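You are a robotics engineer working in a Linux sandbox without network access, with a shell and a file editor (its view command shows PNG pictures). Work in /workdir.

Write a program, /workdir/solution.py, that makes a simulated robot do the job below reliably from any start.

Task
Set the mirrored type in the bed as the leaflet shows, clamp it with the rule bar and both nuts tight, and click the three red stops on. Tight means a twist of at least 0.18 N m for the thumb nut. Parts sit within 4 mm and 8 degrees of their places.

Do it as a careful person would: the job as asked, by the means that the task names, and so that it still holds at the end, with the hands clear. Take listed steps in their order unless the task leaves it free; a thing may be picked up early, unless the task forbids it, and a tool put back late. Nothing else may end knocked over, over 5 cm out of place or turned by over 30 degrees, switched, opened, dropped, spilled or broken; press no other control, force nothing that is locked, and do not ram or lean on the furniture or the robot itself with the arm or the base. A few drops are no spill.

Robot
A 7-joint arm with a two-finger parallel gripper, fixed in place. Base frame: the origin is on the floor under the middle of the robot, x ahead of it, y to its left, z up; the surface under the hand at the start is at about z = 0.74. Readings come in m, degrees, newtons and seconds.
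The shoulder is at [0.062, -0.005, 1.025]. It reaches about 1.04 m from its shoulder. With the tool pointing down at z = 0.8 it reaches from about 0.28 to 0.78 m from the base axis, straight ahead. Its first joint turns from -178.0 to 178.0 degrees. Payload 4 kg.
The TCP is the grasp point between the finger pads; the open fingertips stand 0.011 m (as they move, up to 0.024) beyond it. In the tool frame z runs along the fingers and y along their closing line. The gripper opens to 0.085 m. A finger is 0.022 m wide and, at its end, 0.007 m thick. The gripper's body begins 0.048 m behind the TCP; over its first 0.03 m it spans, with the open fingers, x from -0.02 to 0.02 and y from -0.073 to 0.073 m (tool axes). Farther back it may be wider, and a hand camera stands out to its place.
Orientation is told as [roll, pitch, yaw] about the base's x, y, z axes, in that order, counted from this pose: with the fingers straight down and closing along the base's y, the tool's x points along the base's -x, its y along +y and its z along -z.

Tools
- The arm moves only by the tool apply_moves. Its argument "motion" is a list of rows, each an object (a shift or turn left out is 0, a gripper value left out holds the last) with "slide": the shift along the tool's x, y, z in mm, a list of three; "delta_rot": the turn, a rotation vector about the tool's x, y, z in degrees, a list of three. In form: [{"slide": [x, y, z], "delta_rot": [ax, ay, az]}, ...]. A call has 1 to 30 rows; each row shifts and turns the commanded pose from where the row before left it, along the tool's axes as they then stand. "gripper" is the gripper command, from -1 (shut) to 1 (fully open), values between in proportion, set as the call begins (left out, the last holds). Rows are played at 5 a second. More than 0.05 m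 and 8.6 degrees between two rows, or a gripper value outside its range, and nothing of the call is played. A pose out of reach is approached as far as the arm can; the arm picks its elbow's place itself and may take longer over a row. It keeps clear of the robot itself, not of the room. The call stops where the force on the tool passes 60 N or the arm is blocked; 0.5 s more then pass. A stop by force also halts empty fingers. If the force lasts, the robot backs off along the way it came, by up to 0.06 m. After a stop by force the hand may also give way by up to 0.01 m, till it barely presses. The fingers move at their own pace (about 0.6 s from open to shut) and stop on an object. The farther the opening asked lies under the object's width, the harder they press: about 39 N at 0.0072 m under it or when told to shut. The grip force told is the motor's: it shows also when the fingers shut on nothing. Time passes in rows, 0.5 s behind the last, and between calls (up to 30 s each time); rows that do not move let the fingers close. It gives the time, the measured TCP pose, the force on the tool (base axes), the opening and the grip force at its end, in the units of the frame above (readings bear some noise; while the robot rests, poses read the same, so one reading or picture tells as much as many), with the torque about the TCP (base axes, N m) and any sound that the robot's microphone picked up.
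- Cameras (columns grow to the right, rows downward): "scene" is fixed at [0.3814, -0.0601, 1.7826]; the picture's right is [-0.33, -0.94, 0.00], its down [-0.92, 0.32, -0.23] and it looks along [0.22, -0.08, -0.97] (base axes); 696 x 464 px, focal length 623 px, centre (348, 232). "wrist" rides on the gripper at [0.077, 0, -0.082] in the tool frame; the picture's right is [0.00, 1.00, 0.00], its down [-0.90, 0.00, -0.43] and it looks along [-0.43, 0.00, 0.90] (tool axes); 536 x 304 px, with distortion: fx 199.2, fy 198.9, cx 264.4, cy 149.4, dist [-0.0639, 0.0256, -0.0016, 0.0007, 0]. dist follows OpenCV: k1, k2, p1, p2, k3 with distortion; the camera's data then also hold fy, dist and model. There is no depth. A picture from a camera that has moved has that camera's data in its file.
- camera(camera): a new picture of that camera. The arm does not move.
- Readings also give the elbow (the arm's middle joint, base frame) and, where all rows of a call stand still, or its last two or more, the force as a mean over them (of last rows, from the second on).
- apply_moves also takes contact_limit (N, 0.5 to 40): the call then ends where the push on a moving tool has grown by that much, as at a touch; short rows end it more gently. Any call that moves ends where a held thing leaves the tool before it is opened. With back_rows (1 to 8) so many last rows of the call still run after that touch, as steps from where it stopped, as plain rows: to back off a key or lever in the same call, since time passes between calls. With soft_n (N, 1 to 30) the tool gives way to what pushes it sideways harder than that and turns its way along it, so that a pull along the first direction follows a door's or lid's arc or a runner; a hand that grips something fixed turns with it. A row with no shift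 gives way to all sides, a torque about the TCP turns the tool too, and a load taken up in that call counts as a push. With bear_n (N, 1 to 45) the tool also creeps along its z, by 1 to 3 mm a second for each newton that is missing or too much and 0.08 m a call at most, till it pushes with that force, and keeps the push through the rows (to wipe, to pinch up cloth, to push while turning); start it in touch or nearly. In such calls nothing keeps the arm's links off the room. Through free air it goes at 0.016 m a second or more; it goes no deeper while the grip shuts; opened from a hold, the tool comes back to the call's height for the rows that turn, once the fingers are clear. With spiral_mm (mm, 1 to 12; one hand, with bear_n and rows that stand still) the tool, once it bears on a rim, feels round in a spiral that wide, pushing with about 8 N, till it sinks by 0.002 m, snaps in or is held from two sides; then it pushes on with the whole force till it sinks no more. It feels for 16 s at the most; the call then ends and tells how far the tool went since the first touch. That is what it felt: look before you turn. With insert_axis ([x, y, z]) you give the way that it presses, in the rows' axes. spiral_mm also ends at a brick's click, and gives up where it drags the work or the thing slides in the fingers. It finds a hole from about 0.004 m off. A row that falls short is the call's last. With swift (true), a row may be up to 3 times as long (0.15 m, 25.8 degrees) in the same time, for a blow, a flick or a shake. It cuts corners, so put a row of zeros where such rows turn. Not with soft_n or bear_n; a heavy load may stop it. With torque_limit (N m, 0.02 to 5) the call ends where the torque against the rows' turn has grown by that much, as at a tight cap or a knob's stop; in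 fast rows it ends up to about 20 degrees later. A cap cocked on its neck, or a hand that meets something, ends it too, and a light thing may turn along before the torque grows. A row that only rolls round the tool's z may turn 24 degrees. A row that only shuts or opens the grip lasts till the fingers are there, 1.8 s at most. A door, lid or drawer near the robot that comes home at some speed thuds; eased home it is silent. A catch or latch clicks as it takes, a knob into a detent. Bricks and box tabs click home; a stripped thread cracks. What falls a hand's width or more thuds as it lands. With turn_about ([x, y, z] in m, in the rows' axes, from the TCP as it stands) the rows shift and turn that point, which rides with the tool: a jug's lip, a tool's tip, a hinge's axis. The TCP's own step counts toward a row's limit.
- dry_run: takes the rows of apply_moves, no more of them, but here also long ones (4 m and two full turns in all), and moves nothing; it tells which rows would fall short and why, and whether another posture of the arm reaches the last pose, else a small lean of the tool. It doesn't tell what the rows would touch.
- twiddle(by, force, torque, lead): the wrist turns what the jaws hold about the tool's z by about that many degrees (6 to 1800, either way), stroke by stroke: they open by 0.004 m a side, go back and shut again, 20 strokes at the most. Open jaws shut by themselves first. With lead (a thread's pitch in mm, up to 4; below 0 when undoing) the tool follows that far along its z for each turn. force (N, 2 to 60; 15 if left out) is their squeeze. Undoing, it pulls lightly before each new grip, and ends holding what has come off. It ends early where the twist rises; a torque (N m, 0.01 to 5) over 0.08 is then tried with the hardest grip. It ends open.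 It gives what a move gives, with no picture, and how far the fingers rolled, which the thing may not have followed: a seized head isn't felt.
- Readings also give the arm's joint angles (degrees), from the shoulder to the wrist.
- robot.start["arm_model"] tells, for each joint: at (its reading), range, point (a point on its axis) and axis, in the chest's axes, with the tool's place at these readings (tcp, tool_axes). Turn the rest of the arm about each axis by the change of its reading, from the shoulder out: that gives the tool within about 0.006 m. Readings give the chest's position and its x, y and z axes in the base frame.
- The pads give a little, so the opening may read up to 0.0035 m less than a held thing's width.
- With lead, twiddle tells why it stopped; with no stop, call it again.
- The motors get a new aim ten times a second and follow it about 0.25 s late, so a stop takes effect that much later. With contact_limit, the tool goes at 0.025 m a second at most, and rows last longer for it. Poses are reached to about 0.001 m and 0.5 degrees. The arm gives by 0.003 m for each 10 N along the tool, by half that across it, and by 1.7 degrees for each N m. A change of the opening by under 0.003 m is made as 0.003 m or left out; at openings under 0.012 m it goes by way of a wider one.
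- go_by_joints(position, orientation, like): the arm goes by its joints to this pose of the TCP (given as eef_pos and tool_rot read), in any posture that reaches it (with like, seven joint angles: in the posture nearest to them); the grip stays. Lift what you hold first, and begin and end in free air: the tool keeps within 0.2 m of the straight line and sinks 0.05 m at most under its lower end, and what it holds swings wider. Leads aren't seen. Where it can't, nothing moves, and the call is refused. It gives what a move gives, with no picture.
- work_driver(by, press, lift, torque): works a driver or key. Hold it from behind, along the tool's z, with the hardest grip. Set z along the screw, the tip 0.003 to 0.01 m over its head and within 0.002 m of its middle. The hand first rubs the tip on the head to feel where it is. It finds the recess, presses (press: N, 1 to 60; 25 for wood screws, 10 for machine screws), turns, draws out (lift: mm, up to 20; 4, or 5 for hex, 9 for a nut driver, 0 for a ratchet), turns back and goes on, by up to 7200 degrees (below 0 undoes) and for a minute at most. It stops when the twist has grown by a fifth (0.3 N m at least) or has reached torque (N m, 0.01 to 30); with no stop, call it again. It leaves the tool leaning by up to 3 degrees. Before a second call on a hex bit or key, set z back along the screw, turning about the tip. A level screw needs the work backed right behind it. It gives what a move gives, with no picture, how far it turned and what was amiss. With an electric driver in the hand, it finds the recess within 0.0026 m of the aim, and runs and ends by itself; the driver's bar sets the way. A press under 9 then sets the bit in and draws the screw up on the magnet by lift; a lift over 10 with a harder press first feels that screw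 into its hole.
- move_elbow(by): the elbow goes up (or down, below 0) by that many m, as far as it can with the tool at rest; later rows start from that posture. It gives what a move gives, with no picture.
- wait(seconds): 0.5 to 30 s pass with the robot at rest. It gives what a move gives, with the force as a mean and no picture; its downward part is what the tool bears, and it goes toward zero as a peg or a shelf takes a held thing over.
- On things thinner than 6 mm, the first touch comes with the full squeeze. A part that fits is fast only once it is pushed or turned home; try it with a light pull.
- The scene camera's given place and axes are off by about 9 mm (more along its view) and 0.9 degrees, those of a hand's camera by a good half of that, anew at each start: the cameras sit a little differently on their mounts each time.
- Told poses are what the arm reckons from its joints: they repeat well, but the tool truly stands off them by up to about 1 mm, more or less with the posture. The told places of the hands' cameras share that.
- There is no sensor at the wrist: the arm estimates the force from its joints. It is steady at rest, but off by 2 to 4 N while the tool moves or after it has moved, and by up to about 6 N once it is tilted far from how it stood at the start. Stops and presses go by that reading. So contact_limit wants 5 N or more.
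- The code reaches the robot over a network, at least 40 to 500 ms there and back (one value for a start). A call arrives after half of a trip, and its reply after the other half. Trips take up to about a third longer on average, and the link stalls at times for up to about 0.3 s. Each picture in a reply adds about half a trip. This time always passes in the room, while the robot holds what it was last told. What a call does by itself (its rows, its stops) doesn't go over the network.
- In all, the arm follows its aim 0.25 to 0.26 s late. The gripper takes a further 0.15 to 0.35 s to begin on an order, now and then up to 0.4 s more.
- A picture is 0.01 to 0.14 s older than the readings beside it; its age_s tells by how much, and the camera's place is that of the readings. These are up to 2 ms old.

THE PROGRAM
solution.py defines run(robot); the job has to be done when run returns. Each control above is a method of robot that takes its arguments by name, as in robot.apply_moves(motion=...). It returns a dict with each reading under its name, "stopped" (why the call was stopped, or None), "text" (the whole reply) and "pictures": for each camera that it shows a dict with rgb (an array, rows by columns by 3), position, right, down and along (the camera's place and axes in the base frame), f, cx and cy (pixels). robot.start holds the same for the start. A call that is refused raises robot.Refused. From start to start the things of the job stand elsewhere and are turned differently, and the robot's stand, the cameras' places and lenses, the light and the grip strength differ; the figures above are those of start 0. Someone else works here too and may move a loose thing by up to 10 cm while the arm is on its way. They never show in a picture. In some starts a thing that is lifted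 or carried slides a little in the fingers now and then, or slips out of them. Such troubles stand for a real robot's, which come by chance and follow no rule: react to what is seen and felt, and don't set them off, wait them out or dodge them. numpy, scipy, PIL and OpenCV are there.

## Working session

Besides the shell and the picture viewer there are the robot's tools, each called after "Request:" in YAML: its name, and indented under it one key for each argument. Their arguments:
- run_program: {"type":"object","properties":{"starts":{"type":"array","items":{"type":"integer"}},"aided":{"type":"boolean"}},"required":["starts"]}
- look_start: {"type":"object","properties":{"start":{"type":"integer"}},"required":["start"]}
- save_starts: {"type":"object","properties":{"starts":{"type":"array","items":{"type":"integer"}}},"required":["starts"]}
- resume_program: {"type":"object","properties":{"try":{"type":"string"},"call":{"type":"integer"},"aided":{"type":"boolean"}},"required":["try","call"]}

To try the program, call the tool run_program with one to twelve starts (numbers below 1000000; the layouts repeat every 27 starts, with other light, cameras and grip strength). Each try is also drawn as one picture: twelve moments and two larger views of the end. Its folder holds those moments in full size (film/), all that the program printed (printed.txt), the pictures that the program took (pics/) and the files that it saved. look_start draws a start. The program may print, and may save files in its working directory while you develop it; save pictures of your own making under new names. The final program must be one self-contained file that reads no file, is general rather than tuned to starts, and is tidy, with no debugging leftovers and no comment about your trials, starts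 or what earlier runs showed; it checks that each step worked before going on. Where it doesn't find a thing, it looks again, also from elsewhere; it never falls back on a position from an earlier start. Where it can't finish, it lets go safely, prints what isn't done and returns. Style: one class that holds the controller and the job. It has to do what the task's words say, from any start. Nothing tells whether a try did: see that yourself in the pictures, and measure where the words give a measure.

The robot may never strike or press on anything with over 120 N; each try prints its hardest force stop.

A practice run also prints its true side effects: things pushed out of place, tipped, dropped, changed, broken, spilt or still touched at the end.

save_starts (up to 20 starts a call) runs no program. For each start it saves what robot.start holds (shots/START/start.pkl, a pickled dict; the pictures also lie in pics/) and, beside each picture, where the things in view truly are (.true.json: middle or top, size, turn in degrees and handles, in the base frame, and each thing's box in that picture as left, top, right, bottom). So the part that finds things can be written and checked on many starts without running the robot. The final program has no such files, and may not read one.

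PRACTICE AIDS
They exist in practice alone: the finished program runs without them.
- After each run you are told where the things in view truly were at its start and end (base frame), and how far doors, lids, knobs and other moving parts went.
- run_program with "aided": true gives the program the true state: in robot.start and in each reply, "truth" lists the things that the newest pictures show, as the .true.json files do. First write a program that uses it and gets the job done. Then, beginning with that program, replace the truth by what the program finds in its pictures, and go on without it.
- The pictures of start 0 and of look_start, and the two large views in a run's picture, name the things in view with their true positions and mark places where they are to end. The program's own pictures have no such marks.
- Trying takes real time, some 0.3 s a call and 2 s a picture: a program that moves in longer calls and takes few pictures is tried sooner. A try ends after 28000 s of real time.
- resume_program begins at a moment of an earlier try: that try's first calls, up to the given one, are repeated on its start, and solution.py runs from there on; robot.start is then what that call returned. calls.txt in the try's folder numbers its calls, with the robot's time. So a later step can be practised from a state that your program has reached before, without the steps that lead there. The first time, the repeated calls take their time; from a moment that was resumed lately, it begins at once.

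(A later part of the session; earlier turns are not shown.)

Request:
run_program:
  starts: [302,303,304,305,306,307,308,309,310,311,312,313]

```text
start 302: the program ran to its end; ended at 1447 s after 706 calls; force stops 0; side effects: none; picture: runs/047_start302/film.png
truly, at the start (base frame, m): type bed middle [0.581, 0.186, 0.764], turned 161.0 degrees; letter n block middle [0.567, 0.522, 0.752], turned -119.0 degrees; letter i block middle [0.67, 0.519, 0.752], turned -62.0 degrees; letter g block middle [0.647, 0.023, 0.761], turned -70.0 degrees; letter h block middle [0.699, 0.344, 0.761], turned 30.0 degrees; letter t block middle [0.631, 0.38, 0.761], turned 145.0 degrees; star block middle [0.791, 0.334, 0.757], turned -72.0 degrees; letter o block middle [0.498, 0.341, 0.758], turned 126.0 degrees; letter w block middle [0.693, 0.42, 0.761], turned 168.0 degrees; letter l block middle [0.564, 0.454, 0.761], turned -3.0 degrees; moon block middle [0.509, 0.396, 0.761], turned -125.0 degrees; brass rule bar middle [0.751, 0.175, 0.766], turned -90.0 degrees; thumb nut middle [0.516, 0.014, 0.754], turned -5.0 degrees; thumb nut middle [0.598, -0.118, 0.754], turned 86.0 degrees; lay stop middle [0.703, -0.054, 0.756], turned 140.0 degrees; lay stop middle [0.488, -0.088, 0.747], turned -175.0 degrees
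truly, at the end (base frame, m): type bed middle [0.581, 0.187, 0.764], turned 161.0 degrees; letter n block middle [0.529, 0.167, 0.768], turned 161.0 degrees; letter i block middle [0.547, 0.161, 0.768], turned 161.0 degrees; letter g block middle [0.565, 0.155, 0.768], turned 161.0 degrees; letter h block middle [0.588, 0.147, 0.768], turned 161.0 degrees; letter t block middle [0.61, 0.139, 0.769], turned 161.0 degrees; star block middle [0.548, 0.236, 0.768], turned 161.0 degrees; letter o block middle [0.568, 0.229, 0.768], turned -19.0 degrees; letter w block middle [0.597, 0.22, 0.768], turned 161.0 degrees; letter l block middle [0.622, 0.211, 0.769], turned 161.0 degrees; moon block middle [0.638, 0.205, 0.769], turned 161.0 degrees; brass rule bar middle [0.581, 0.187, 0.771], turned -19.0 degrees; thumb nut middle [0.495, 0.217, 0.773], turned -170.0 degrees; thumb nut middle [0.668, 0.157, 0.773], turned 123.0 degrees; lay stop middle [0.639, 0.243, 0.772], turned 95.0 degrees; lay stop middle [0.637, 0.11, 0.772], turned 137.0 degrees
The type is set and clamped, and the stops are on.

start 303: the program ran to its end; ended at 1564 s after 795 calls; force stops 0; side effects: none; picture: runs/047_start303/film.png
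truly, at the start (base frame, m): type bed middle [0.461, 0.027, 0.764], turned -114.0 degrees; letter n block middle [0.699, 0.374, 0.752], turned 97.0 degrees; letter i block middle [0.463, 0.28, 0.761], turned 2.0 degrees; letter g block middle [0.477, -0.197, 0.761], turned -90.0 degrees; letter h block middle [0.647, 0.254, 0.761], turned 1.0 degrees; letter t block middle [0.572, 0.283, 0.761], turned 142.0 degrees; star block middle [0.725, 0.234, 0.761], turned -117.0 degrees; letter o block middle [0.524, 0.37, 0.752], turned 176.0 degrees; letter w block middle [0.588, 0.216, 0.761], turned 40.0 degrees; letter l block middle [0.591, 0.368, 0.749], turned 55.0 degrees; moon block middle [0.524, 0.222, 0.761], turned 119.0 degrees; brass rule bar middle [0.768, 0.052, 0.749], turned -100.0 degrees; thumb nut middle [0.606, -0.302, 0.751], turned -46.0 degrees; thumb nut middle [0.597, -0.22, 0.754], turned -128.0 degrees; lay stop middle [0.46, -0.15, 0.756], turned 108.0 degrees; lay stop middle [0.659, -0.168, 0.756], turned -172.0 degrees
truly, at the end (base frame, m): type bed middle [0.461, 0.026, 0.764], turned -115.0 degrees; letter n block middle [0.476, -0.028, 0.768], turned -115.0 degrees; letter i block middle [0.484, -0.01, 0.768], turned 65.0 degrees; letter g block middle [0.492, 0.007, 0.768], turned -115.0 degrees; letter h block middle [0.502, 0.029, 0.768], turned 65.0 degrees; letter t block middle [0.511, 0.05, 0.769], turned -115.0 degrees; star block middle [0.409, -0.002, 0.768], turned -115.0 degrees; letter o block middle [0.417, 0.017, 0.768], turned -115.0 degrees; letter w block middle [0.43, 0.045, 0.768], turned -115.0 degrees; letter l block middle [0.441, 0.069, 0.768], turned -115.0 degrees; moon block middle [0.448, 0.084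, 0.769], turned -115.0 degrees; brass rule bar middle [0.462, 0.026, 0.771], turned 65.0 degrees; thumb nut middle [0.422, -0.057, 0.773], turned 149.0 degrees; thumb nut middle [0.5, 0.11, 0.773], turned 96.0 degrees; lay stop middle [0.544, 0.074, 0.772], turned 117.0 degrees; lay stop middle [0.411, 0.089, 0.772], turned -31.0 degrees
The type is set and clamped, and the stops are on.

start 304: the program ran to its end; ended at 1471 s after 700 calls; force stops 0; side effects: none; picture: runs/047_start304/film.png
truly, at the start (base frame, m): type bed middle [0.56, 0.031, 0.764], turned 168.0 degrees; letter n block middle [0.708, 0.242, 0.761], turned -65.0 degrees; letter i block middle [0.59, 0.341, 0.761], turned 44.0 degrees; letter g block middle [0.673, -0.25, 0.761], turned -167.0 degrees; letter h block middle [0.544, 0.285, 0.761], turned -98.0 degrees; letter t block middle [0.699, 0.182, 0.761], turned 101.0 degrees; star block middle [0.822, -0.05, 0.752], turned -76.0 degrees; letter o block middle [0.637, 0.193, 0.761], turned 19.0 degrees; letter w block middle [0.755, 0.321, 0.761], turned 56.0 degrees; letter l block middle [0.542, 0.181, 0.761], turned -178.0 degrees; moon block middle [0.548, 0.353, 0.758], turned 0.0 degrees; brass rule bar middle [0.751, 0.025, 0.766], turned -90.0 degrees; thumb nut middle [0.565, -0.131, 0.754], turned 7.0 degrees; thumb nut middle [0.609, -0.118, 0.754], turned -47.0 degrees; lay stop middle [0.497, -0.237, 0.747], turned 162.0 degrees; lay stop middle [0.592, -0.195, 0.756], turned 147.0 degrees
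truly, at the end (base frame, m): type bed middle [0.56, 0.031, 0.764], turned 168.0 degrees; letter n block middle [0.51, 0.005, 0.768], turned 168.0 degrees; letter i block middle [0.529, 0.001, 0.768], turned -12.0 degrees; letter g block middle [0.547, -0.003, 0.768], turned 168.0 degrees; letter h block middle [0.571, -0.008, 0.769], turned 168.0 degrees; letter t block middle [0.594, -0.013, 0.769], turned 168.0 degrees; star block middle [0.521, 0.076, 0.768], turned 168.0 degrees; letter o block middle [0.542, 0.072, 0.768], turned -12.0 degrees; letter w block middle [0.572, 0.065, 0.769], turned 168.0 degrees; letter l block middle [0.597, 0.06, 0.769], turned 168.0 degrees; moon block middle [0.614, 0.056, 0.769], turned 168.0 degrees; brass rule bar middle [0.56, 0.031, 0.771], turned -12.0 degrees; thumb nut middle [0.65, 0.012, 0.773], turned 131.0 degrees; thumb nut middle [0.47, 0.051, 0.773], turned 131.0 degrees; lay stop middle [0.611, 0.094, 0.772], turned 97.0 degrees; lay stop middle [0.625, -0.039, 0.772], turned 145.0 degrees
The type is set and clamped, and the stops are on.

start 305: the program ran to its end; ended at 1604 s after 684 calls; force stops 0; side effects: none; picture: runs/047_start305/film.png
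truly, at the start (base frame, m): type bed middle [0.553, 0.025, 0.764], turned -90.0 degrees; letter n block middle [0.741, 0.347, 0.756], turned -162.0 degrees; letter i block middle [0.543, 0.257, 0.761], turned -46.0 degrees; letter g block middle [0.445, -0.217, 0.757], turned 110.0 degrees; letter h block middle [0.692, 0.274, 0.761], turned -27.0 degrees; letter t block middle [0.511, 0.196, 0.761], turned -52.0 degrees; star block middle [0.767, 0.108, 0.752], turned 11.0 degrees; letter o block middle [0.523, 0.359, 0.757], turned -35.0 degrees; letter w block middle [0.662, 0.188, 0.761], turned 36.0 degrees; letter l block middle [0.461, 0.261, 0.761], turned 166.0 degrees; moon block middle [0.658, 0.364, 0.756], turned 33.0 degrees; brass rule bar middle [0.729, -0.056, 0.763], turned -60.0 degrees; thumb nut middle [0.658, -0.133, 0.754], turned 66.0 degrees; thumb nut middle [0.667, -0.203, 0.754], turned -176.0 degrees; lay stop middle [0.494, -0.191, 0.756], turned -150.0 degrees; lay stop middle [0.599, -0.171, 0.756], turned -132.0 degrees
truly, at the end (base frame, m): type bed middle [0.554, 0.025, 0.764], turned -90.0 degrees; letter n block middle [0.59, -0.018, 0.768], turned -90.0 degrees; letter i block middle [0.59, 0.002, 0.768], turned 90.0 degrees; letter g block middle [0.59, 0.02, 0.768], turned -90.0 degrees; letter h block middle [0.59, 0.045, 0.769], turned -90.0 degrees; letter t block middle [0.59, 0.069, 0.769], turned -90.0 degrees; star block middle [0.518, -0.023, 0.768], turned -90.0 degrees; letter o block middle [0.518, -0.001, 0.768], turned -90.0 degrees; letter w block middle [0.518, 0.03, 0.768], turned -90.0 degrees; letter l block middle [0.518, 0.056, 0.769], turned -90.0 degrees; moon block middle [0.518, 0.073,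 0.769], turned -90.0 degrees; brass rule bar middle [0.554, 0.025, 0.771], turned -90.0 degrees; thumb nut middle [0.554, 0.117, 0.773], turned 176.0 degrees; thumb nut middle [0.554, -0.067, 0.773], turned -59.0 degrees; lay stop middle [0.482, -0.011, 0.772], turned -60.0 degrees; lay stop middle [0.482, 0.061, 0.772], turned -57.0 degrees
The type is set and clamped, and the stops are on.

start 306: the program ran to its end; ended at 1522 s after 717 calls; force stops 0; side effects: none; picture: runs/047_start306/film.png
truly, at the start (base frame, m): type bed middle [0.508, 0.159, 0.764], turned -172.0 degrees; letter n block middle [0.595, 0.52, 0.752], turned -180.0 degrees; letter i block middle [0.513, 0.45, 0.761], turned -90.0 degrees; letter g block middle [0.647, -0.06, 0.761], turned 148.0 degrees; letter h block middle [0.647, 0.396, 0.761], turned -150.0 degrees; letter t block middle [0.596, 0.34, 0.761], turned 90.0 degrees; star block middle [0.679, 0.055, 0.761], turned -132.0 degrees; letter o block middle [0.45, 0.343, 0.758], turned 149.0 degrees; letter w block middle [0.671, 0.512, 0.757], turned -168.0 degrees; letter l block middle [0.578, 0.434, 0.761], turned 106.0 degrees; moon block middle [0.43, 0.425, 0.747], turned 166.0 degrees; brass rule bar middle [0.741, -0.002, 0.754], turned 88.0 degrees; thumb nut middle [0.565, -0.052, 0.754], turned 145.0 degrees; thumb nut middle [0.47, -0.085, 0.754], turned -26.0 degrees; lay stop middle [0.472, 0.013, 0.756], turned -168.0 degrees; lay stop middle [0.552, 0.002, 0.756], turned 142.0 degrees
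truly, at the end (base frame, m): type bed middle [0.508, 0.16, 0.764], turned -172.0 degrees; letter n block middle [0.47, 0.118, 0.768], turned 8.0 degrees; letter i block middle [0.49, 0.121, 0.768], turned -172.0 degrees; letter g block middle [0.508, 0.124, 0.768], turned -172.0 degrees; letter h block middle [0.532, 0.126, 0.768], turned -172.0 degrees; letter t block middle [0.555, 0.13, 0.769], turned -172.0 degrees; star block middle [0.456, 0.188, 0.768], turned -172.0 degrees; letter o block middle [0.477, 0.191, 0.768], turned 8.0 degrees; letter w block middle [0.507, 0.195, 0.768], turned -172.0 degrees; letter l block middle [0.534, 0.199, 0.769], turned -172.0 degrees; moon block middle [0.55, 0.201, 0.769], turned -172.0 degrees; brass rule bar middle [0.509, 0.159, 0.771], turned -172.0 degrees; thumb nut middle [0.599, 0.172, 0.773], turned 148.0 degrees; thumb nut middle [0.417, 0.147, 0.773], turned 178.0 degrees; lay stop middle [0.534, 0.236, 0.772], turned -100.0 degrees; lay stop middle [0.463, 0.226, 0.772], turned -87.0 degrees
The type is set and clamped, and the stops are on.

start 307: the program ran to its end; ended at 1665 s after 764 calls; force stops 0; side effects: none; picture: runs/047_start307/film.png
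truly, at the start (base frame, m): type bed middle [0.534, -0.048, 0.764], turned 1.0 degrees; letter n block middle [0.655, 0.231, 0.761], turned 13.0 degrees; letter i block middle [0.603, 0.315, 0.752], turned -104.0 degrees; letter g block middle [0.585, -0.323, 0.761], turned -35.0 degrees; letter h block middle [0.478, 0.185, 0.752], turned 167.0 degrees; letter t block middle [0.515, 0.097, 0.761], turned 141.0 degrees; star block middle [0.759, 0.152, 0.761], turned -156.0 degrees; letter o block middle [0.663, 0.312, 0.752], turned -99.0 degrees; letter w block middle [0.785, 0.233, 0.759], turned -93.0 degrees; letter l block middle [0.699, 0.252, 0.761], turned 8.0 degrees; moon block middle [0.537, 0.324, 0.747], turned -41.0 degrees; brass rule bar middle [0.775, 0.005, 0.764], turned -111.0 degrees; thumb nut middle [0.677, -0.32, 0.754], turned 58.0 degrees; thumb nut middle [0.634, -0.169, 0.754], turned -92.0 degrees; lay stop middle [0.497, -0.203, 0.747], turned -162.0 degrees; lay stop middle [0.624, -0.211, 0.756], turned -51.0 degrees
truly, at the end (base frame, m): type bed middle [0.535, -0.048, 0.764], turned 1.0 degrees; letter n block middle [0.577, -0.011, 0.768], turned 1.0 degrees; letter i block middle [0.558, -0.011, 0.768], turned 1.0 degrees; letter g block middle [0.539, -0.012, 0.768], turned 1.0 degrees; letter h block middle [0.515, -0.012, 0.768], turned 1.0 degrees; letter t block middle [0.491, -0.013, 0.769], turned 1.0 degrees; star block middle [0.583, -0.083, 0.768], turned 1.0 degrees; letter o block middle [0.562, -0.083, 0.768], turned 1.0 degrees; letter w block middle [0.531, -0.083, 0.768], turned 1.0 degrees; letter l block middle [0.505, -0.084, 0.769], turned 1.0 degrees; moon block middle [0.488, -0.084, 0.769],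 turned 1.0 degrees; brass rule bar middle [0.535, -0.047, 0.771], turned -179.0 degrees; thumb nut middle [0.627, -0.046, 0.773], turned 112.0 degrees; thumb nut middle [0.443, -0.049, 0.773], turned 172.0 degrees; lay stop middle [0.572, -0.119, 0.772], turned 66.0 degrees; lay stop middle [0.456, 0.006, 0.772], turned -31.0 degrees
The type is set and clamped, and the stops are on.

start 308: the program ran to its end; ended at 1488 s after 771 calls; force stops 0; side effects: none; picture: runs/047_start308/film.png
truly, at the start (base frame, m): type bed middle [0.482, 0.078, 0.764], turned 25.0 degrees; letter n block middle [0.445, 0.239, 0.757], turned -75.0 degrees; letter i block middle [0.709, 0.358, 0.761], turned -119.0 degrees; letter g block middle [0.494, -0.094, 0.761], turned 95.0 degrees; letter h block middle [0.609, 0.239, 0.761], turned 108.0 degrees; letter t block middle [0.666, 0.421, 0.752], turned 177.0 degrees; star block middle [0.76, 0.226, 0.752], turned 175.0 degrees; letter o block middle [0.553, 0.348, 0.761], turned 92.0 degrees; letter w block middle [0.459, 0.298, 0.761], turned 63.0 degrees; letter l block middle [0.614, 0.383, 0.761], turned -121.0 degrees; moon block middle [0.532, 0.423, 0.752], turned -161.0 degrees; brass rule bar middle [0.701, 0.075, 0.766], turned -90.0 degrees; thumb nut middle [0.665, -0.073, 0.754], turned -179.0 degrees; thumb nut middle [0.546, -0.274, 0.745], turned 105.0 degrees; lay stop middle [0.472, -0.165, 0.756], turned 103.0 degrees; lay stop middle [0.651, 0.045, 0.756], turned 11.0 degrees
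truly, at the end (base frame, m): type bed middle [0.483, 0.078, 0.764], turned 25.0 degrees; letter n block middle [0.507, 0.129, 0.768], turned -155.0 degrees; letter i block middle [0.49, 0.121, 0.768], turned -155.0 degrees; letter g block middle [0.473, 0.113, 0.768], turned 25.0 degrees; letter h block middle [0.451, 0.103, 0.768], turned -155.0 degrees; letter t block middle [0.429, 0.093, 0.769], turned 25.0 degrees; star block middle [0.542, 0.066, 0.768], turned 25.0 degrees; letter o block middle [0.522, 0.057, 0.768], turned 25.0 degrees; letter w block middle [0.495, 0.044, 0.768], turned 25.0 degrees; letter l block middle [0.47, 0.033, 0.769], turned 25.0 degrees; moon block middle [0.455, 0.026, 0.769], turned 25.0 degrees; brass rule bar middle [0.483, 0.079, 0.771], turned 25.0 degrees; thumb nut middle [0.4, 0.04, 0.773], turned -155.0 degrees; thumb nut middle [0.567, 0.117, 0.773], turned 68.0 degrees; lay stop middle [0.481, -0.002, 0.772], turned -61.0 degrees; lay stop middle [0.546, 0.028, 0.772], turned -77.0 degrees
The type is set and clamped, and the stops are on.

start 309: the program ran to its end; ended at 1765 s after 803 calls; force stops 0; side effects: none; picture: runs/047_start309/film.png
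truly, at the start (base frame, m): type bed middle [0.553, 0.125, 0.764], turned -90.0 degrees; letter n block middle [0.516, 0.365, 0.761], turned -20.0 degrees; letter i block middle [0.716, 0.475, 0.752], turned 167.0 degrees; letter g block middle [0.604, -0.04, 0.761], turned 161.0 degrees; letter h block middle [0.547, 0.47, 0.752], turned 84.0 degrees; letter t block middle [0.617, 0.47, 0.752], turned 94.0 degrees; star block middle [0.767, 0.103, 0.752], turned 75.0 degrees; letter o block middle [0.634, 0.339, 0.761], turned -52.0 degrees; letter w block middle [0.699, 0.359, 0.761], turned -16.0 degrees; letter l block middle [0.641, 0.409, 0.761], turned 170.0 degrees; moon block middle [0.459, 0.386, 0.761], turned -156.0 degrees; brass rule bar middle [0.701, 0.125, 0.766], turned -90.0 degrees; thumb nut middle [0.542, -0.025, 0.754], turned -68.0 degrees; thumb nut middle [0.452, -0.029, 0.752], turned -82.0 degrees; lay stop middle [0.664, -0.057, 0.756], turned 83.0 degrees; lay stop middle [0.534, -0.13, 0.756], turned 176.0 degrees
truly, at the end (base frame, m): type bed middle [0.554, 0.125, 0.764], turned -90.0 degrees; letter n block middle [0.59, 0.082, 0.768], turned -90.0 degrees; letter i block middle [0.59, 0.102, 0.768], turned 90.0 degrees; letter g block middle [0.59, 0.12, 0.768], turned -90.0 degrees; letter h block middle [0.59, 0.145, 0.769], turned -90.0 degrees; letter t block middle [0.59, 0.168, 0.769], turned -90.0 degrees; star block middle [0.518, 0.078, 0.768], turned -90.0 degrees; letter o block middle [0.518, 0.099, 0.768], turned -90.0 degrees; letter w block middle [0.519, 0.13, 0.768], turned -90.0 degrees; letter l block middle [0.519, 0.156, 0.769], turned -90.0 degrees; moon block middle [0.519, 0.173, 0.769], turned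 -91.0 degrees; brass rule bar middle [0.555, 0.125, 0.771], turned 90.0 degrees; thumb nut middle [0.555, 0.217, 0.773], turned 141.0 degrees; thumb nut middle [0.554, 0.033, 0.773], turned -155.0 degrees; lay stop middle [0.482, 0.09, 0.772], turned -41.0 degrees; lay stop middle [0.482, 0.162, 0.772], turned -25.0 degrees
The type is set and clamped, and the stops are on.

start 310: the program ran to its end; ended at 1732 s after 771 calls; force stops 0; side effects: none; picture: runs/047_start310/film.png
truly, at the start (base frame, m): type bed middle [0.486, 0.01, 0.764], turned 83.0 degrees; letter n block middle [0.645, 0.063, 0.761], turned 61.0 degrees; letter i block middle [0.539, 0.304, 0.761], turned 109.0 degrees; letter g block middle [0.561, -0.22, 0.761], turned 43.0 degrees; letter h block middle [0.451, 0.236, 0.759], turned 133.0 degrees; letter t block middle [0.581, 0.194, 0.761], turned -9.0 degrees; star block middle [0.772, 0.158, 0.752], turned 176.0 degrees; letter o block middle [0.535, 0.374, 0.752], turned 140.0 degrees; letter w block middle [0.597, 0.264, 0.761], turned -176.0 degrees; letter l block middle [0.732, 0.372, 0.752], turned -103.0 degrees; moon block middle [0.648, 0.156, 0.761], turned 151.0 degrees; brass rule bar middle [0.701, 0.025, 0.766], turned -90.0 degrees; thumb nut middle [0.683, -0.206, 0.754], turned -11.0 degrees; thumb nut middle [0.65, -0.287, 0.754], turned 47.0 degrees; lay stop middle [0.517, -0.267, 0.756], turned -72.0 degrees; lay stop middle [0.476, -0.216, 0.756], turned -157.0 degrees
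truly, at the end (base frame, m): type bed middle [0.488, 0.011, 0.764], turned 82.0 degrees; letter n block middle [0.457, 0.059, 0.768], turned 82.0 degrees; letter i block middle [0.455, 0.039, 0.768], turned -98.0 degrees; letter g block middle [0.452, 0.021, 0.768], turned 82.0 degrees; letter h block middle [0.449, -0.004, 0.768], turned 82.0 degrees; letter t block middle [0.446, -0.027, 0.769], turned 82.0 degrees; star block middle [0.529, 0.054, 0.768], turned 82.0 degrees; letter o block middle [0.526, 0.033, 0.768], turned -98.0 degrees; letter w block middle [0.522, 0.002, 0.768], turned 82.0 degrees; letter l block middle [0.519, -0.024, 0.769], turned 82.0 degrees; moon block middle [0.517, -0.041, 0.769], turned 82.0 degrees; brass rule bar middle [0.487, 0.011, 0.771], turned -98.0 degrees; thumb nut middle [0.5, 0.102, 0.773], turned -81.0 degrees; thumb nut middle [0.475, -0.08, 0.773], turned 118.0 degrees; lay stop middle [0.554, -0.034, 0.772], turned -179.0 degrees; lay stop middle [0.423, -0.059, 0.772], turned 151.0 degrees
The type is set and clamped, and the stops are on.

start 311: the program ran to its end; ended at 2037 s after 906 calls; force stops 0; side effects: none; picture: runs/047_start311/film.png
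truly, at the start (base frame, m): type bed middle [0.492, 0.134, 0.764], turned 178.0 degrees; letter n block middle [0.594, 0.459, 0.761], turned 149.0 degrees; letter i block middle [0.586, 0.523, 0.752], turned -159.0 degrees; letter g block middle [0.667, -0.169, 0.755], turned -132.0 degrees; letter h block middle [0.547, 0.381, 0.761], turned -34.0 degrees; letter t block middle [0.48, 0.4, 0.761], turned -23.0 degrees; star block middle [0.782, 0.349, 0.752], turned 159.0 degrees; letter o block middle [0.525, 0.271, 0.761], turned 96.0 degrees; letter w block middle [0.687, 0.484, 0.761], turned 7.0 degrees; letter l block middle [0.642, 0.332, 0.761], turned 15.0 degrees; moon block middle [0.506, 0.521, 0.747], turned 100.0 degrees; brass rule bar middle [0.747, -0.002, 0.755], turned 75.0 degrees; thumb nut middle [0.546, -0.041, 0.754], turned -168.0 degrees; thumb nut middle [0.549, -0.155, 0.75], turned -103.0 degrees; lay stop middle [0.553, -0.081, 0.756], turned 95.0 degrees; lay stop middle [0.615, -0.172, 0.747], turned 163.0 degrees
truly, at the end (base frame, m): type bed middle [0.492, 0.135, 0.764], turned 177.0 degrees; letter n block middle [0.447, 0.101, 0.768], turned 177.0 degrees; letter i block middle [0.467, 0.1, 0.768], turned -3.0 degrees; letter g block middle [0.485, 0.099, 0.768], turned 177.0 degrees; letter h block middle [0.51, 0.098, 0.769], turned -3.0 degrees; letter t block middle [0.534, 0.097, 0.769], turned 176.0 degrees; star block middle [0.446, 0.173, 0.768], turned 177.0 degrees; letter o block middle [0.467, 0.171, 0.768], turned -3.0 degrees; letter w block middle [0.498, 0.17, 0.768], turned 177.0 degrees; letter l block middle [0.525, 0.169, 0.769], turned 177.0 degrees; moon block middle [0.542, 0.168, 0.769],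 turned 177.0 degrees; brass rule bar middle [0.493, 0.134, 0.771], turned 177.0 degrees; thumb nut middle [0.584, 0.13, 0.773], turned -60.0 degrees; thumb nut middle [0.4, 0.139, 0.773], turned -124.0 degrees; lay stop middle [0.567, 0.076, 0.772], turned -71.0 degrees; lay stop middle [0.46, 0.208, 0.772], turned -70.0 degrees
The type is set and clamped, and the stops are on.

start 312: the program ran to its end; ended at 1620 s after 797 calls; force stops 0; side effects: none; picture: runs/047_start312/film.png
truly, at the start (base frame, m): type bed middle [0.517, 0.113, 0.764], turned -16.0 degrees; letter n block middle [0.651, 0.312, 0.761], turned 15.0 degrees; letter i block middle [0.601, 0.388, 0.761], turned -180.0 degrees; letter g block middle [0.54, -0.055, 0.761], turned -70.0 degrees; letter h block middle [0.727, 0.345, 0.761], turned -62.0 degrees; letter t block middle [0.575, 0.475, 0.751], turned -92.0 degrees; star block middle [0.751, 0.242, 0.752], turned -125.0 degrees; letter o block middle [0.483, 0.308, 0.761], turned 80.0 degrees; letter w block middle [0.699, 0.466, 0.756], turned -99.0 degrees; letter l block middle [0.632, 0.399, 0.761], turned -174.0 degrees; moon block middle [0.581, 0.325, 0.761], turned -84.0 degrees; brass rule bar middle [0.696, 0.069, 0.766], turned 91.0 degrees; thumb nut middle [0.57, -0.129, 0.754], turned -2.0 degrees; thumb nut middle [0.664, -0.161, 0.754], turned 144.0 degrees; lay stop middle [0.51, -0.179, 0.756], turned 147.0 degrees; lay stop middle [0.661, -0.215, 0.747], turned 87.0 degrees
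truly, at the end (base frame, m): type bed middle [0.518, 0.113, 0.764], turned -16.0 degrees; letter n block middle [0.569, 0.135, 0.768], turned -16.0 degrees; letter i block middle [0.55, 0.141, 0.768], turned 164.0 degrees; letter g block middle [0.532, 0.146, 0.768], turned -16.0 degrees; letter h block middle [0.509, 0.153, 0.768], turned 164.0 degrees; letter t block middle [0.486, 0.159, 0.769], turned -16.0 degrees; star block middle [0.554, 0.065, 0.768], turned -16.0 degrees; letter o block middle [0.534, 0.072, 0.768], turned -16.0 degrees; letter w block middle [0.504, 0.08, 0.768], turned -16.0 degrees; letter l block middle [0.479, 0.087, 0.769], turned -16.0 degrees; moon block middle [0.463, 0.092, 0.769], turned -16.0 degrees; brass rule bar middle [0.519, 0.114, 0.771], turned -16.0 degrees; thumb nut middle [0.606, 0.088, 0.773], turned -96.0 degrees; thumb nut middle [0.43, 0.138, 0.773], turned -169.0 degrees; lay stop middle [0.463, 0.054, 0.772], turned 86.0 degrees; lay stop middle [0.458, 0.187, 0.772], turned -45.0 degrees
The type is set and clamped, and the stops are on.

start 313: the program ran to its end; ended at 1447 s after 670 calls; force stops 0; side effects: none; picture: runs/047_start313/film.png
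truly, at the start (base frame, m): type bed middle [0.512, 0.125, 0.764], turned 179.0 degrees; letter n block middle [0.659, 0.249, 0.761], turned -2.0 degrees; letter i block middle [0.664, 0.188, 0.761], turned -19.0 degrees; letter g block middle [0.563, -0.133, 0.761], turned -10.0 degrees; letter h block middle [0.494, 0.422, 0.752], turned -47.0 degrees; letter t block middle [0.705, 0.315, 0.761], turned -60.0 degrees; star block middle [0.72, 0.233, 0.761], turned 55.0 degrees; letter o block middle [0.743, 0.37, 0.756], turned 172.0 degrees; letter w block middle [0.672, 0.417, 0.756], turned -156.0 degrees; letter l block middle [0.586, 0.425, 0.752], turned -167.0 degrees; moon block middle [0.479, 0.305, 0.761], turned -99.0 degrees; brass rule bar middle [0.703, -0.023, 0.764], turned -74.0 degrees; thumb nut middle [0.614, -0.041, 0.754], turned -80.0 degrees; thumb nut middle [0.587, -0.239, 0.754], turned 102.0 degrees; lay stop middle [0.603, 0.004, 0.756], turned -129.0 degrees; lay stop middle [0.715, -0.158, 0.756], turned -163.0 degrees
truly, at the end (base frame, m): type bed middle [0.512, 0.125, 0.764], turned 179.0 degrees; letter n block middle [0.468, 0.09, 0.768], turned -1.0 degrees; letter i block middle [0.488, 0.09, 0.768], turned -1.0 degrees; letter g block middle [0.506, 0.089, 0.768], turned 179.0 degrees; letter h block middle [0.531, 0.089, 0.769], turned 179.0 degrees; letter t block middle [0.554, 0.089, 0.769], turned 179.0 degrees; star block middle [0.465, 0.162, 0.768], turned 179.0 degrees; letter o block middle [0.486, 0.162, 0.768], turned 179.0 degrees; letter w block middle [0.517, 0.161, 0.768], turned 179.0 degrees; letter l block middle [0.543, 0.16, 0.769], turned 179.0 degrees; moon block middle [0.56, 0.16, 0.769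], turned 179.0 degrees; brass rule bar middle [0.512, 0.125, 0.771], turned -1.0 degrees; thumb nut middle [0.42, 0.127, 0.773], turned 113.0 degrees; thumb nut middle [0.604, 0.124, 0.773], turned 151.0 degrees; lay stop middle [0.589, 0.069, 0.772], turned 155.0 degrees; lay stop middle [0.477, 0.198, 0.772], turned -102.0 degrees
The type is set and clamped, and the stops are on.
```

```bash
cd /workdir; cmp dev/final_047.py solution.py && echo same; cd dev; python ends.py 047; ls ../runs | tail -14; cat ends.py
```

```text
same
046_start300
046_start301
047_start302
047_start303
047_start304
047_start305
047_start306
047_start307
047_start308
047_start309
047_start310
047_start311
047_start312
047_start313
import sys,glob,cv2,numpy as np
ims=[]
for d in sorted(glob.glob(f'/workdir/runs/{sys.argv[1]}_*')):
    fs=sorted(glob.glob(d+'/pics/*_wrist.png'),key=lambda f:int(f.split('/')[-1].split('_')[0]))
    row=[cv2.imread(f)[:230,110:420] for f in fs[-3:]]
    im=np.hstack(row); cv2.putText(im,d[-3:],(3,16),0,0.6,(255,0,0),2); ims.append(im)
while len(ims)%2: ims.append(0*ims[0])
cv2.imwrite('a.png',np.vstack([np.hstack(ims[i:i+2]) for i in range(0,len(ims),2)]))
```

View /workdir/dev/a.png

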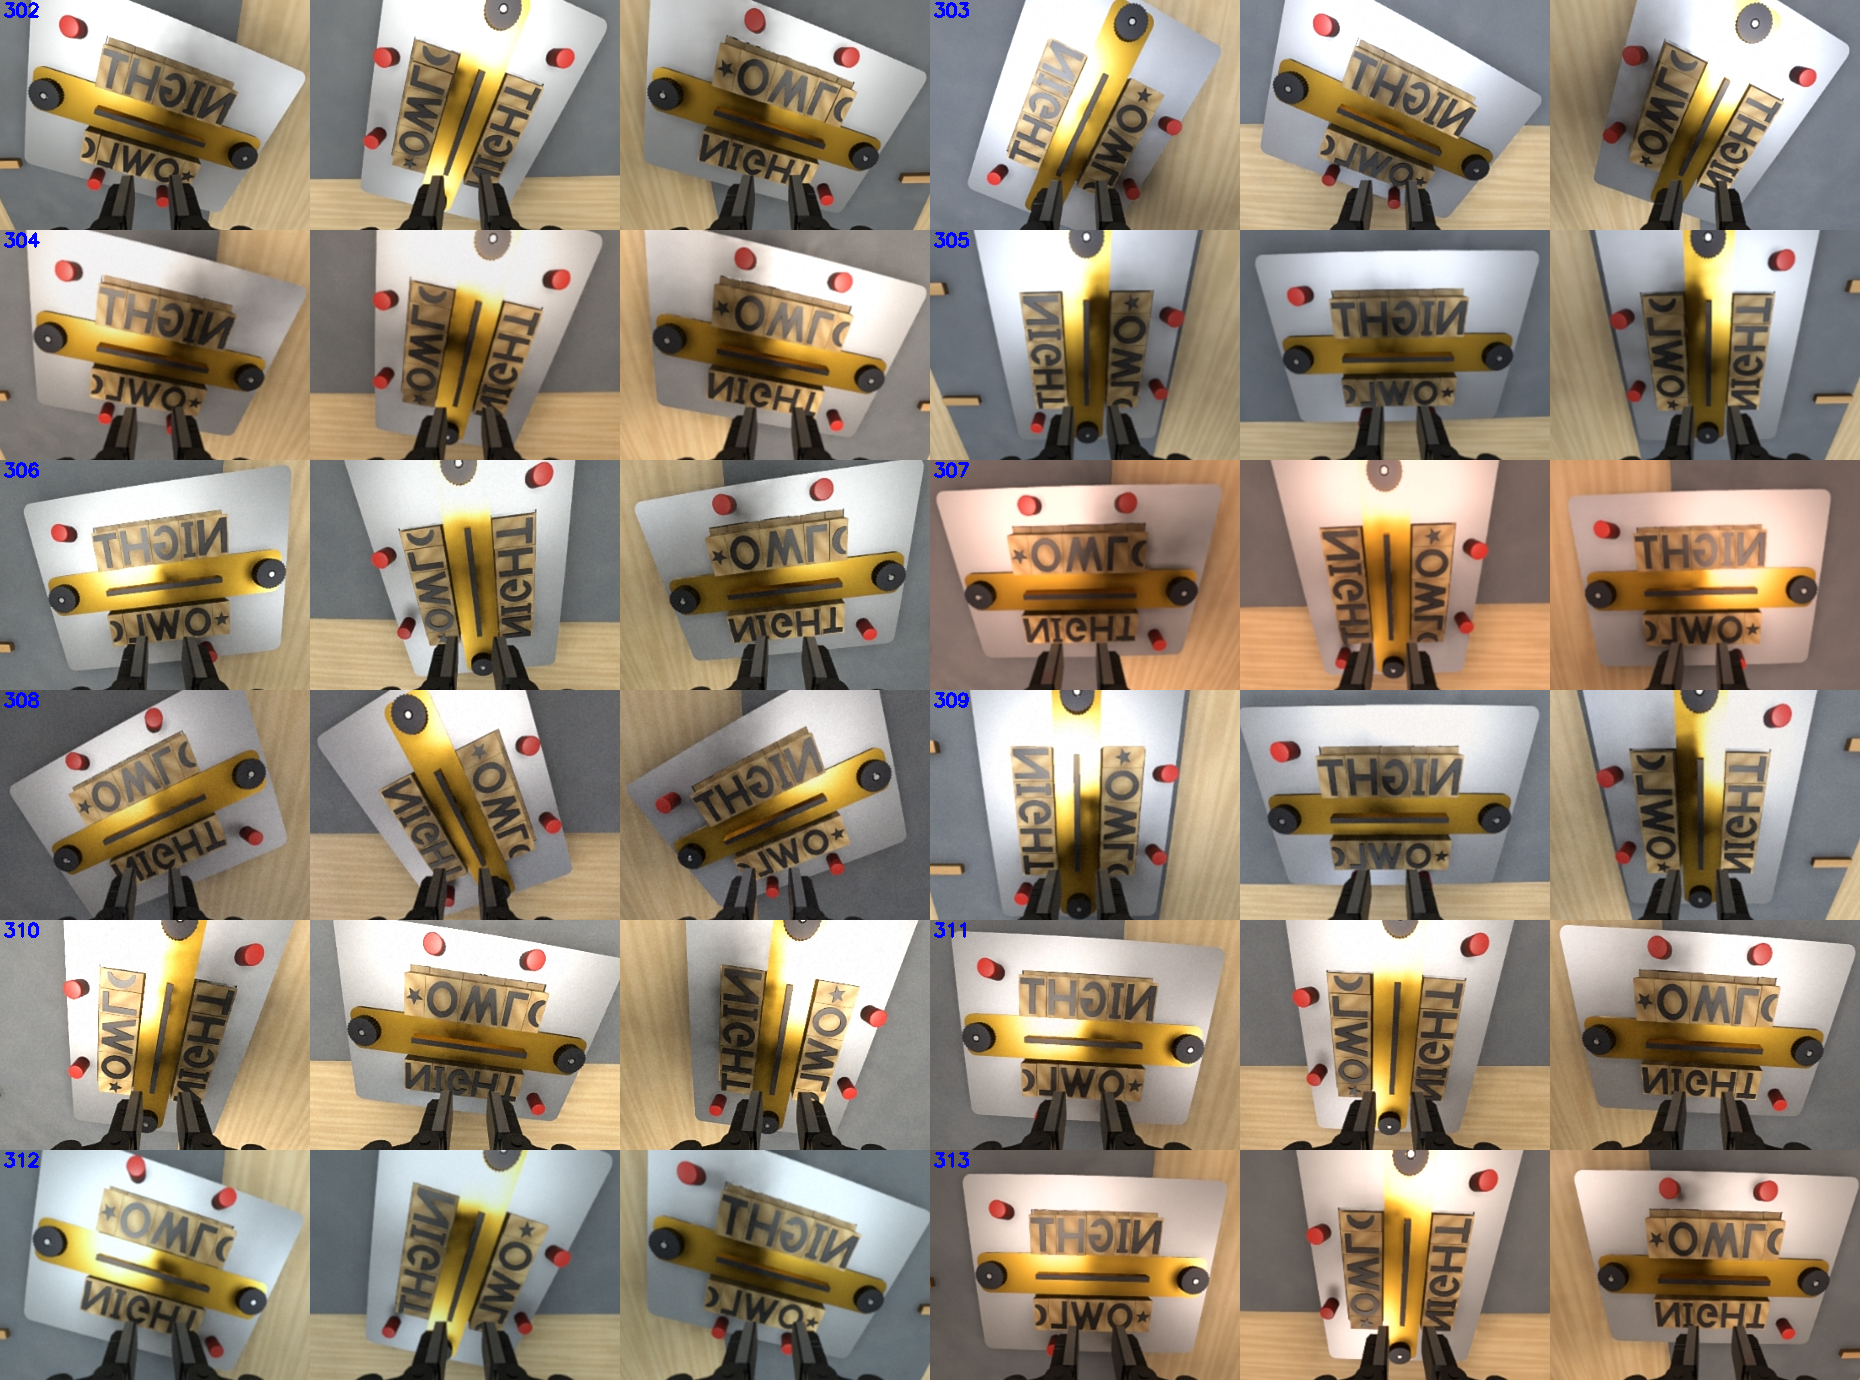

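```bash
cd /workdir/runs; for d in 047_*; do echo $d $(wc -l < $d/calls.txt) $(cat $d/printed.txt | tr '\n' ' ' | cut -c1-200); done; ls 047_start311; head -20 047_start311/calls.txt | cut -c1-220
```

```text
047_start302 706 The type is set and clamped, and the stops are on.
047_start303 795 The type is set and clamped, and the stops are on.
047_start304 700 The type is set and clamped, and the stops are on.
047_start305 683 The type is set and clamped, and the stops are on.
047_start306 717 The type is set and clamped, and the stops are on.
047_start307 764 The type is set and clamped, and the stops are on.
047_start308 771 The type is set and clamped, and the stops are on.
047_start309 803 The type is set and clamped, and the stops are on.
047_start310 771 The type is set and clamped, and the stops are on.
047_start311 896 The type is set and clamped, and the stops are on.
047_start312 796 The type is set and clamped, and the stops are on.
047_start313 670 The type is set and clamped, and the stops are on.
calls.txt
film
film.png
pics
printed.txt
solution.py
1 0.2 s dry_run
2 7.0 s apply_moves
3 9.7 s apply_moves
4 12.0 s move_elbow
5 12.3 s camera
6 12.8 s dry_run
7 16.2 s apply_moves
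8 16.5 s camera
9 20.2 s dry_run
10 23.2 s apply_moves
11 23.6 s camera
12 24.1 s dry_run
13 27.3 s apply_moves
14 27.6 s camera
15 28.1 s dry_run
16 30.7 s apply_moves
17 31.0 s camera
18 31.5 s dry_run
19 34.4 s apply_moves
20 34.7 s camera
```

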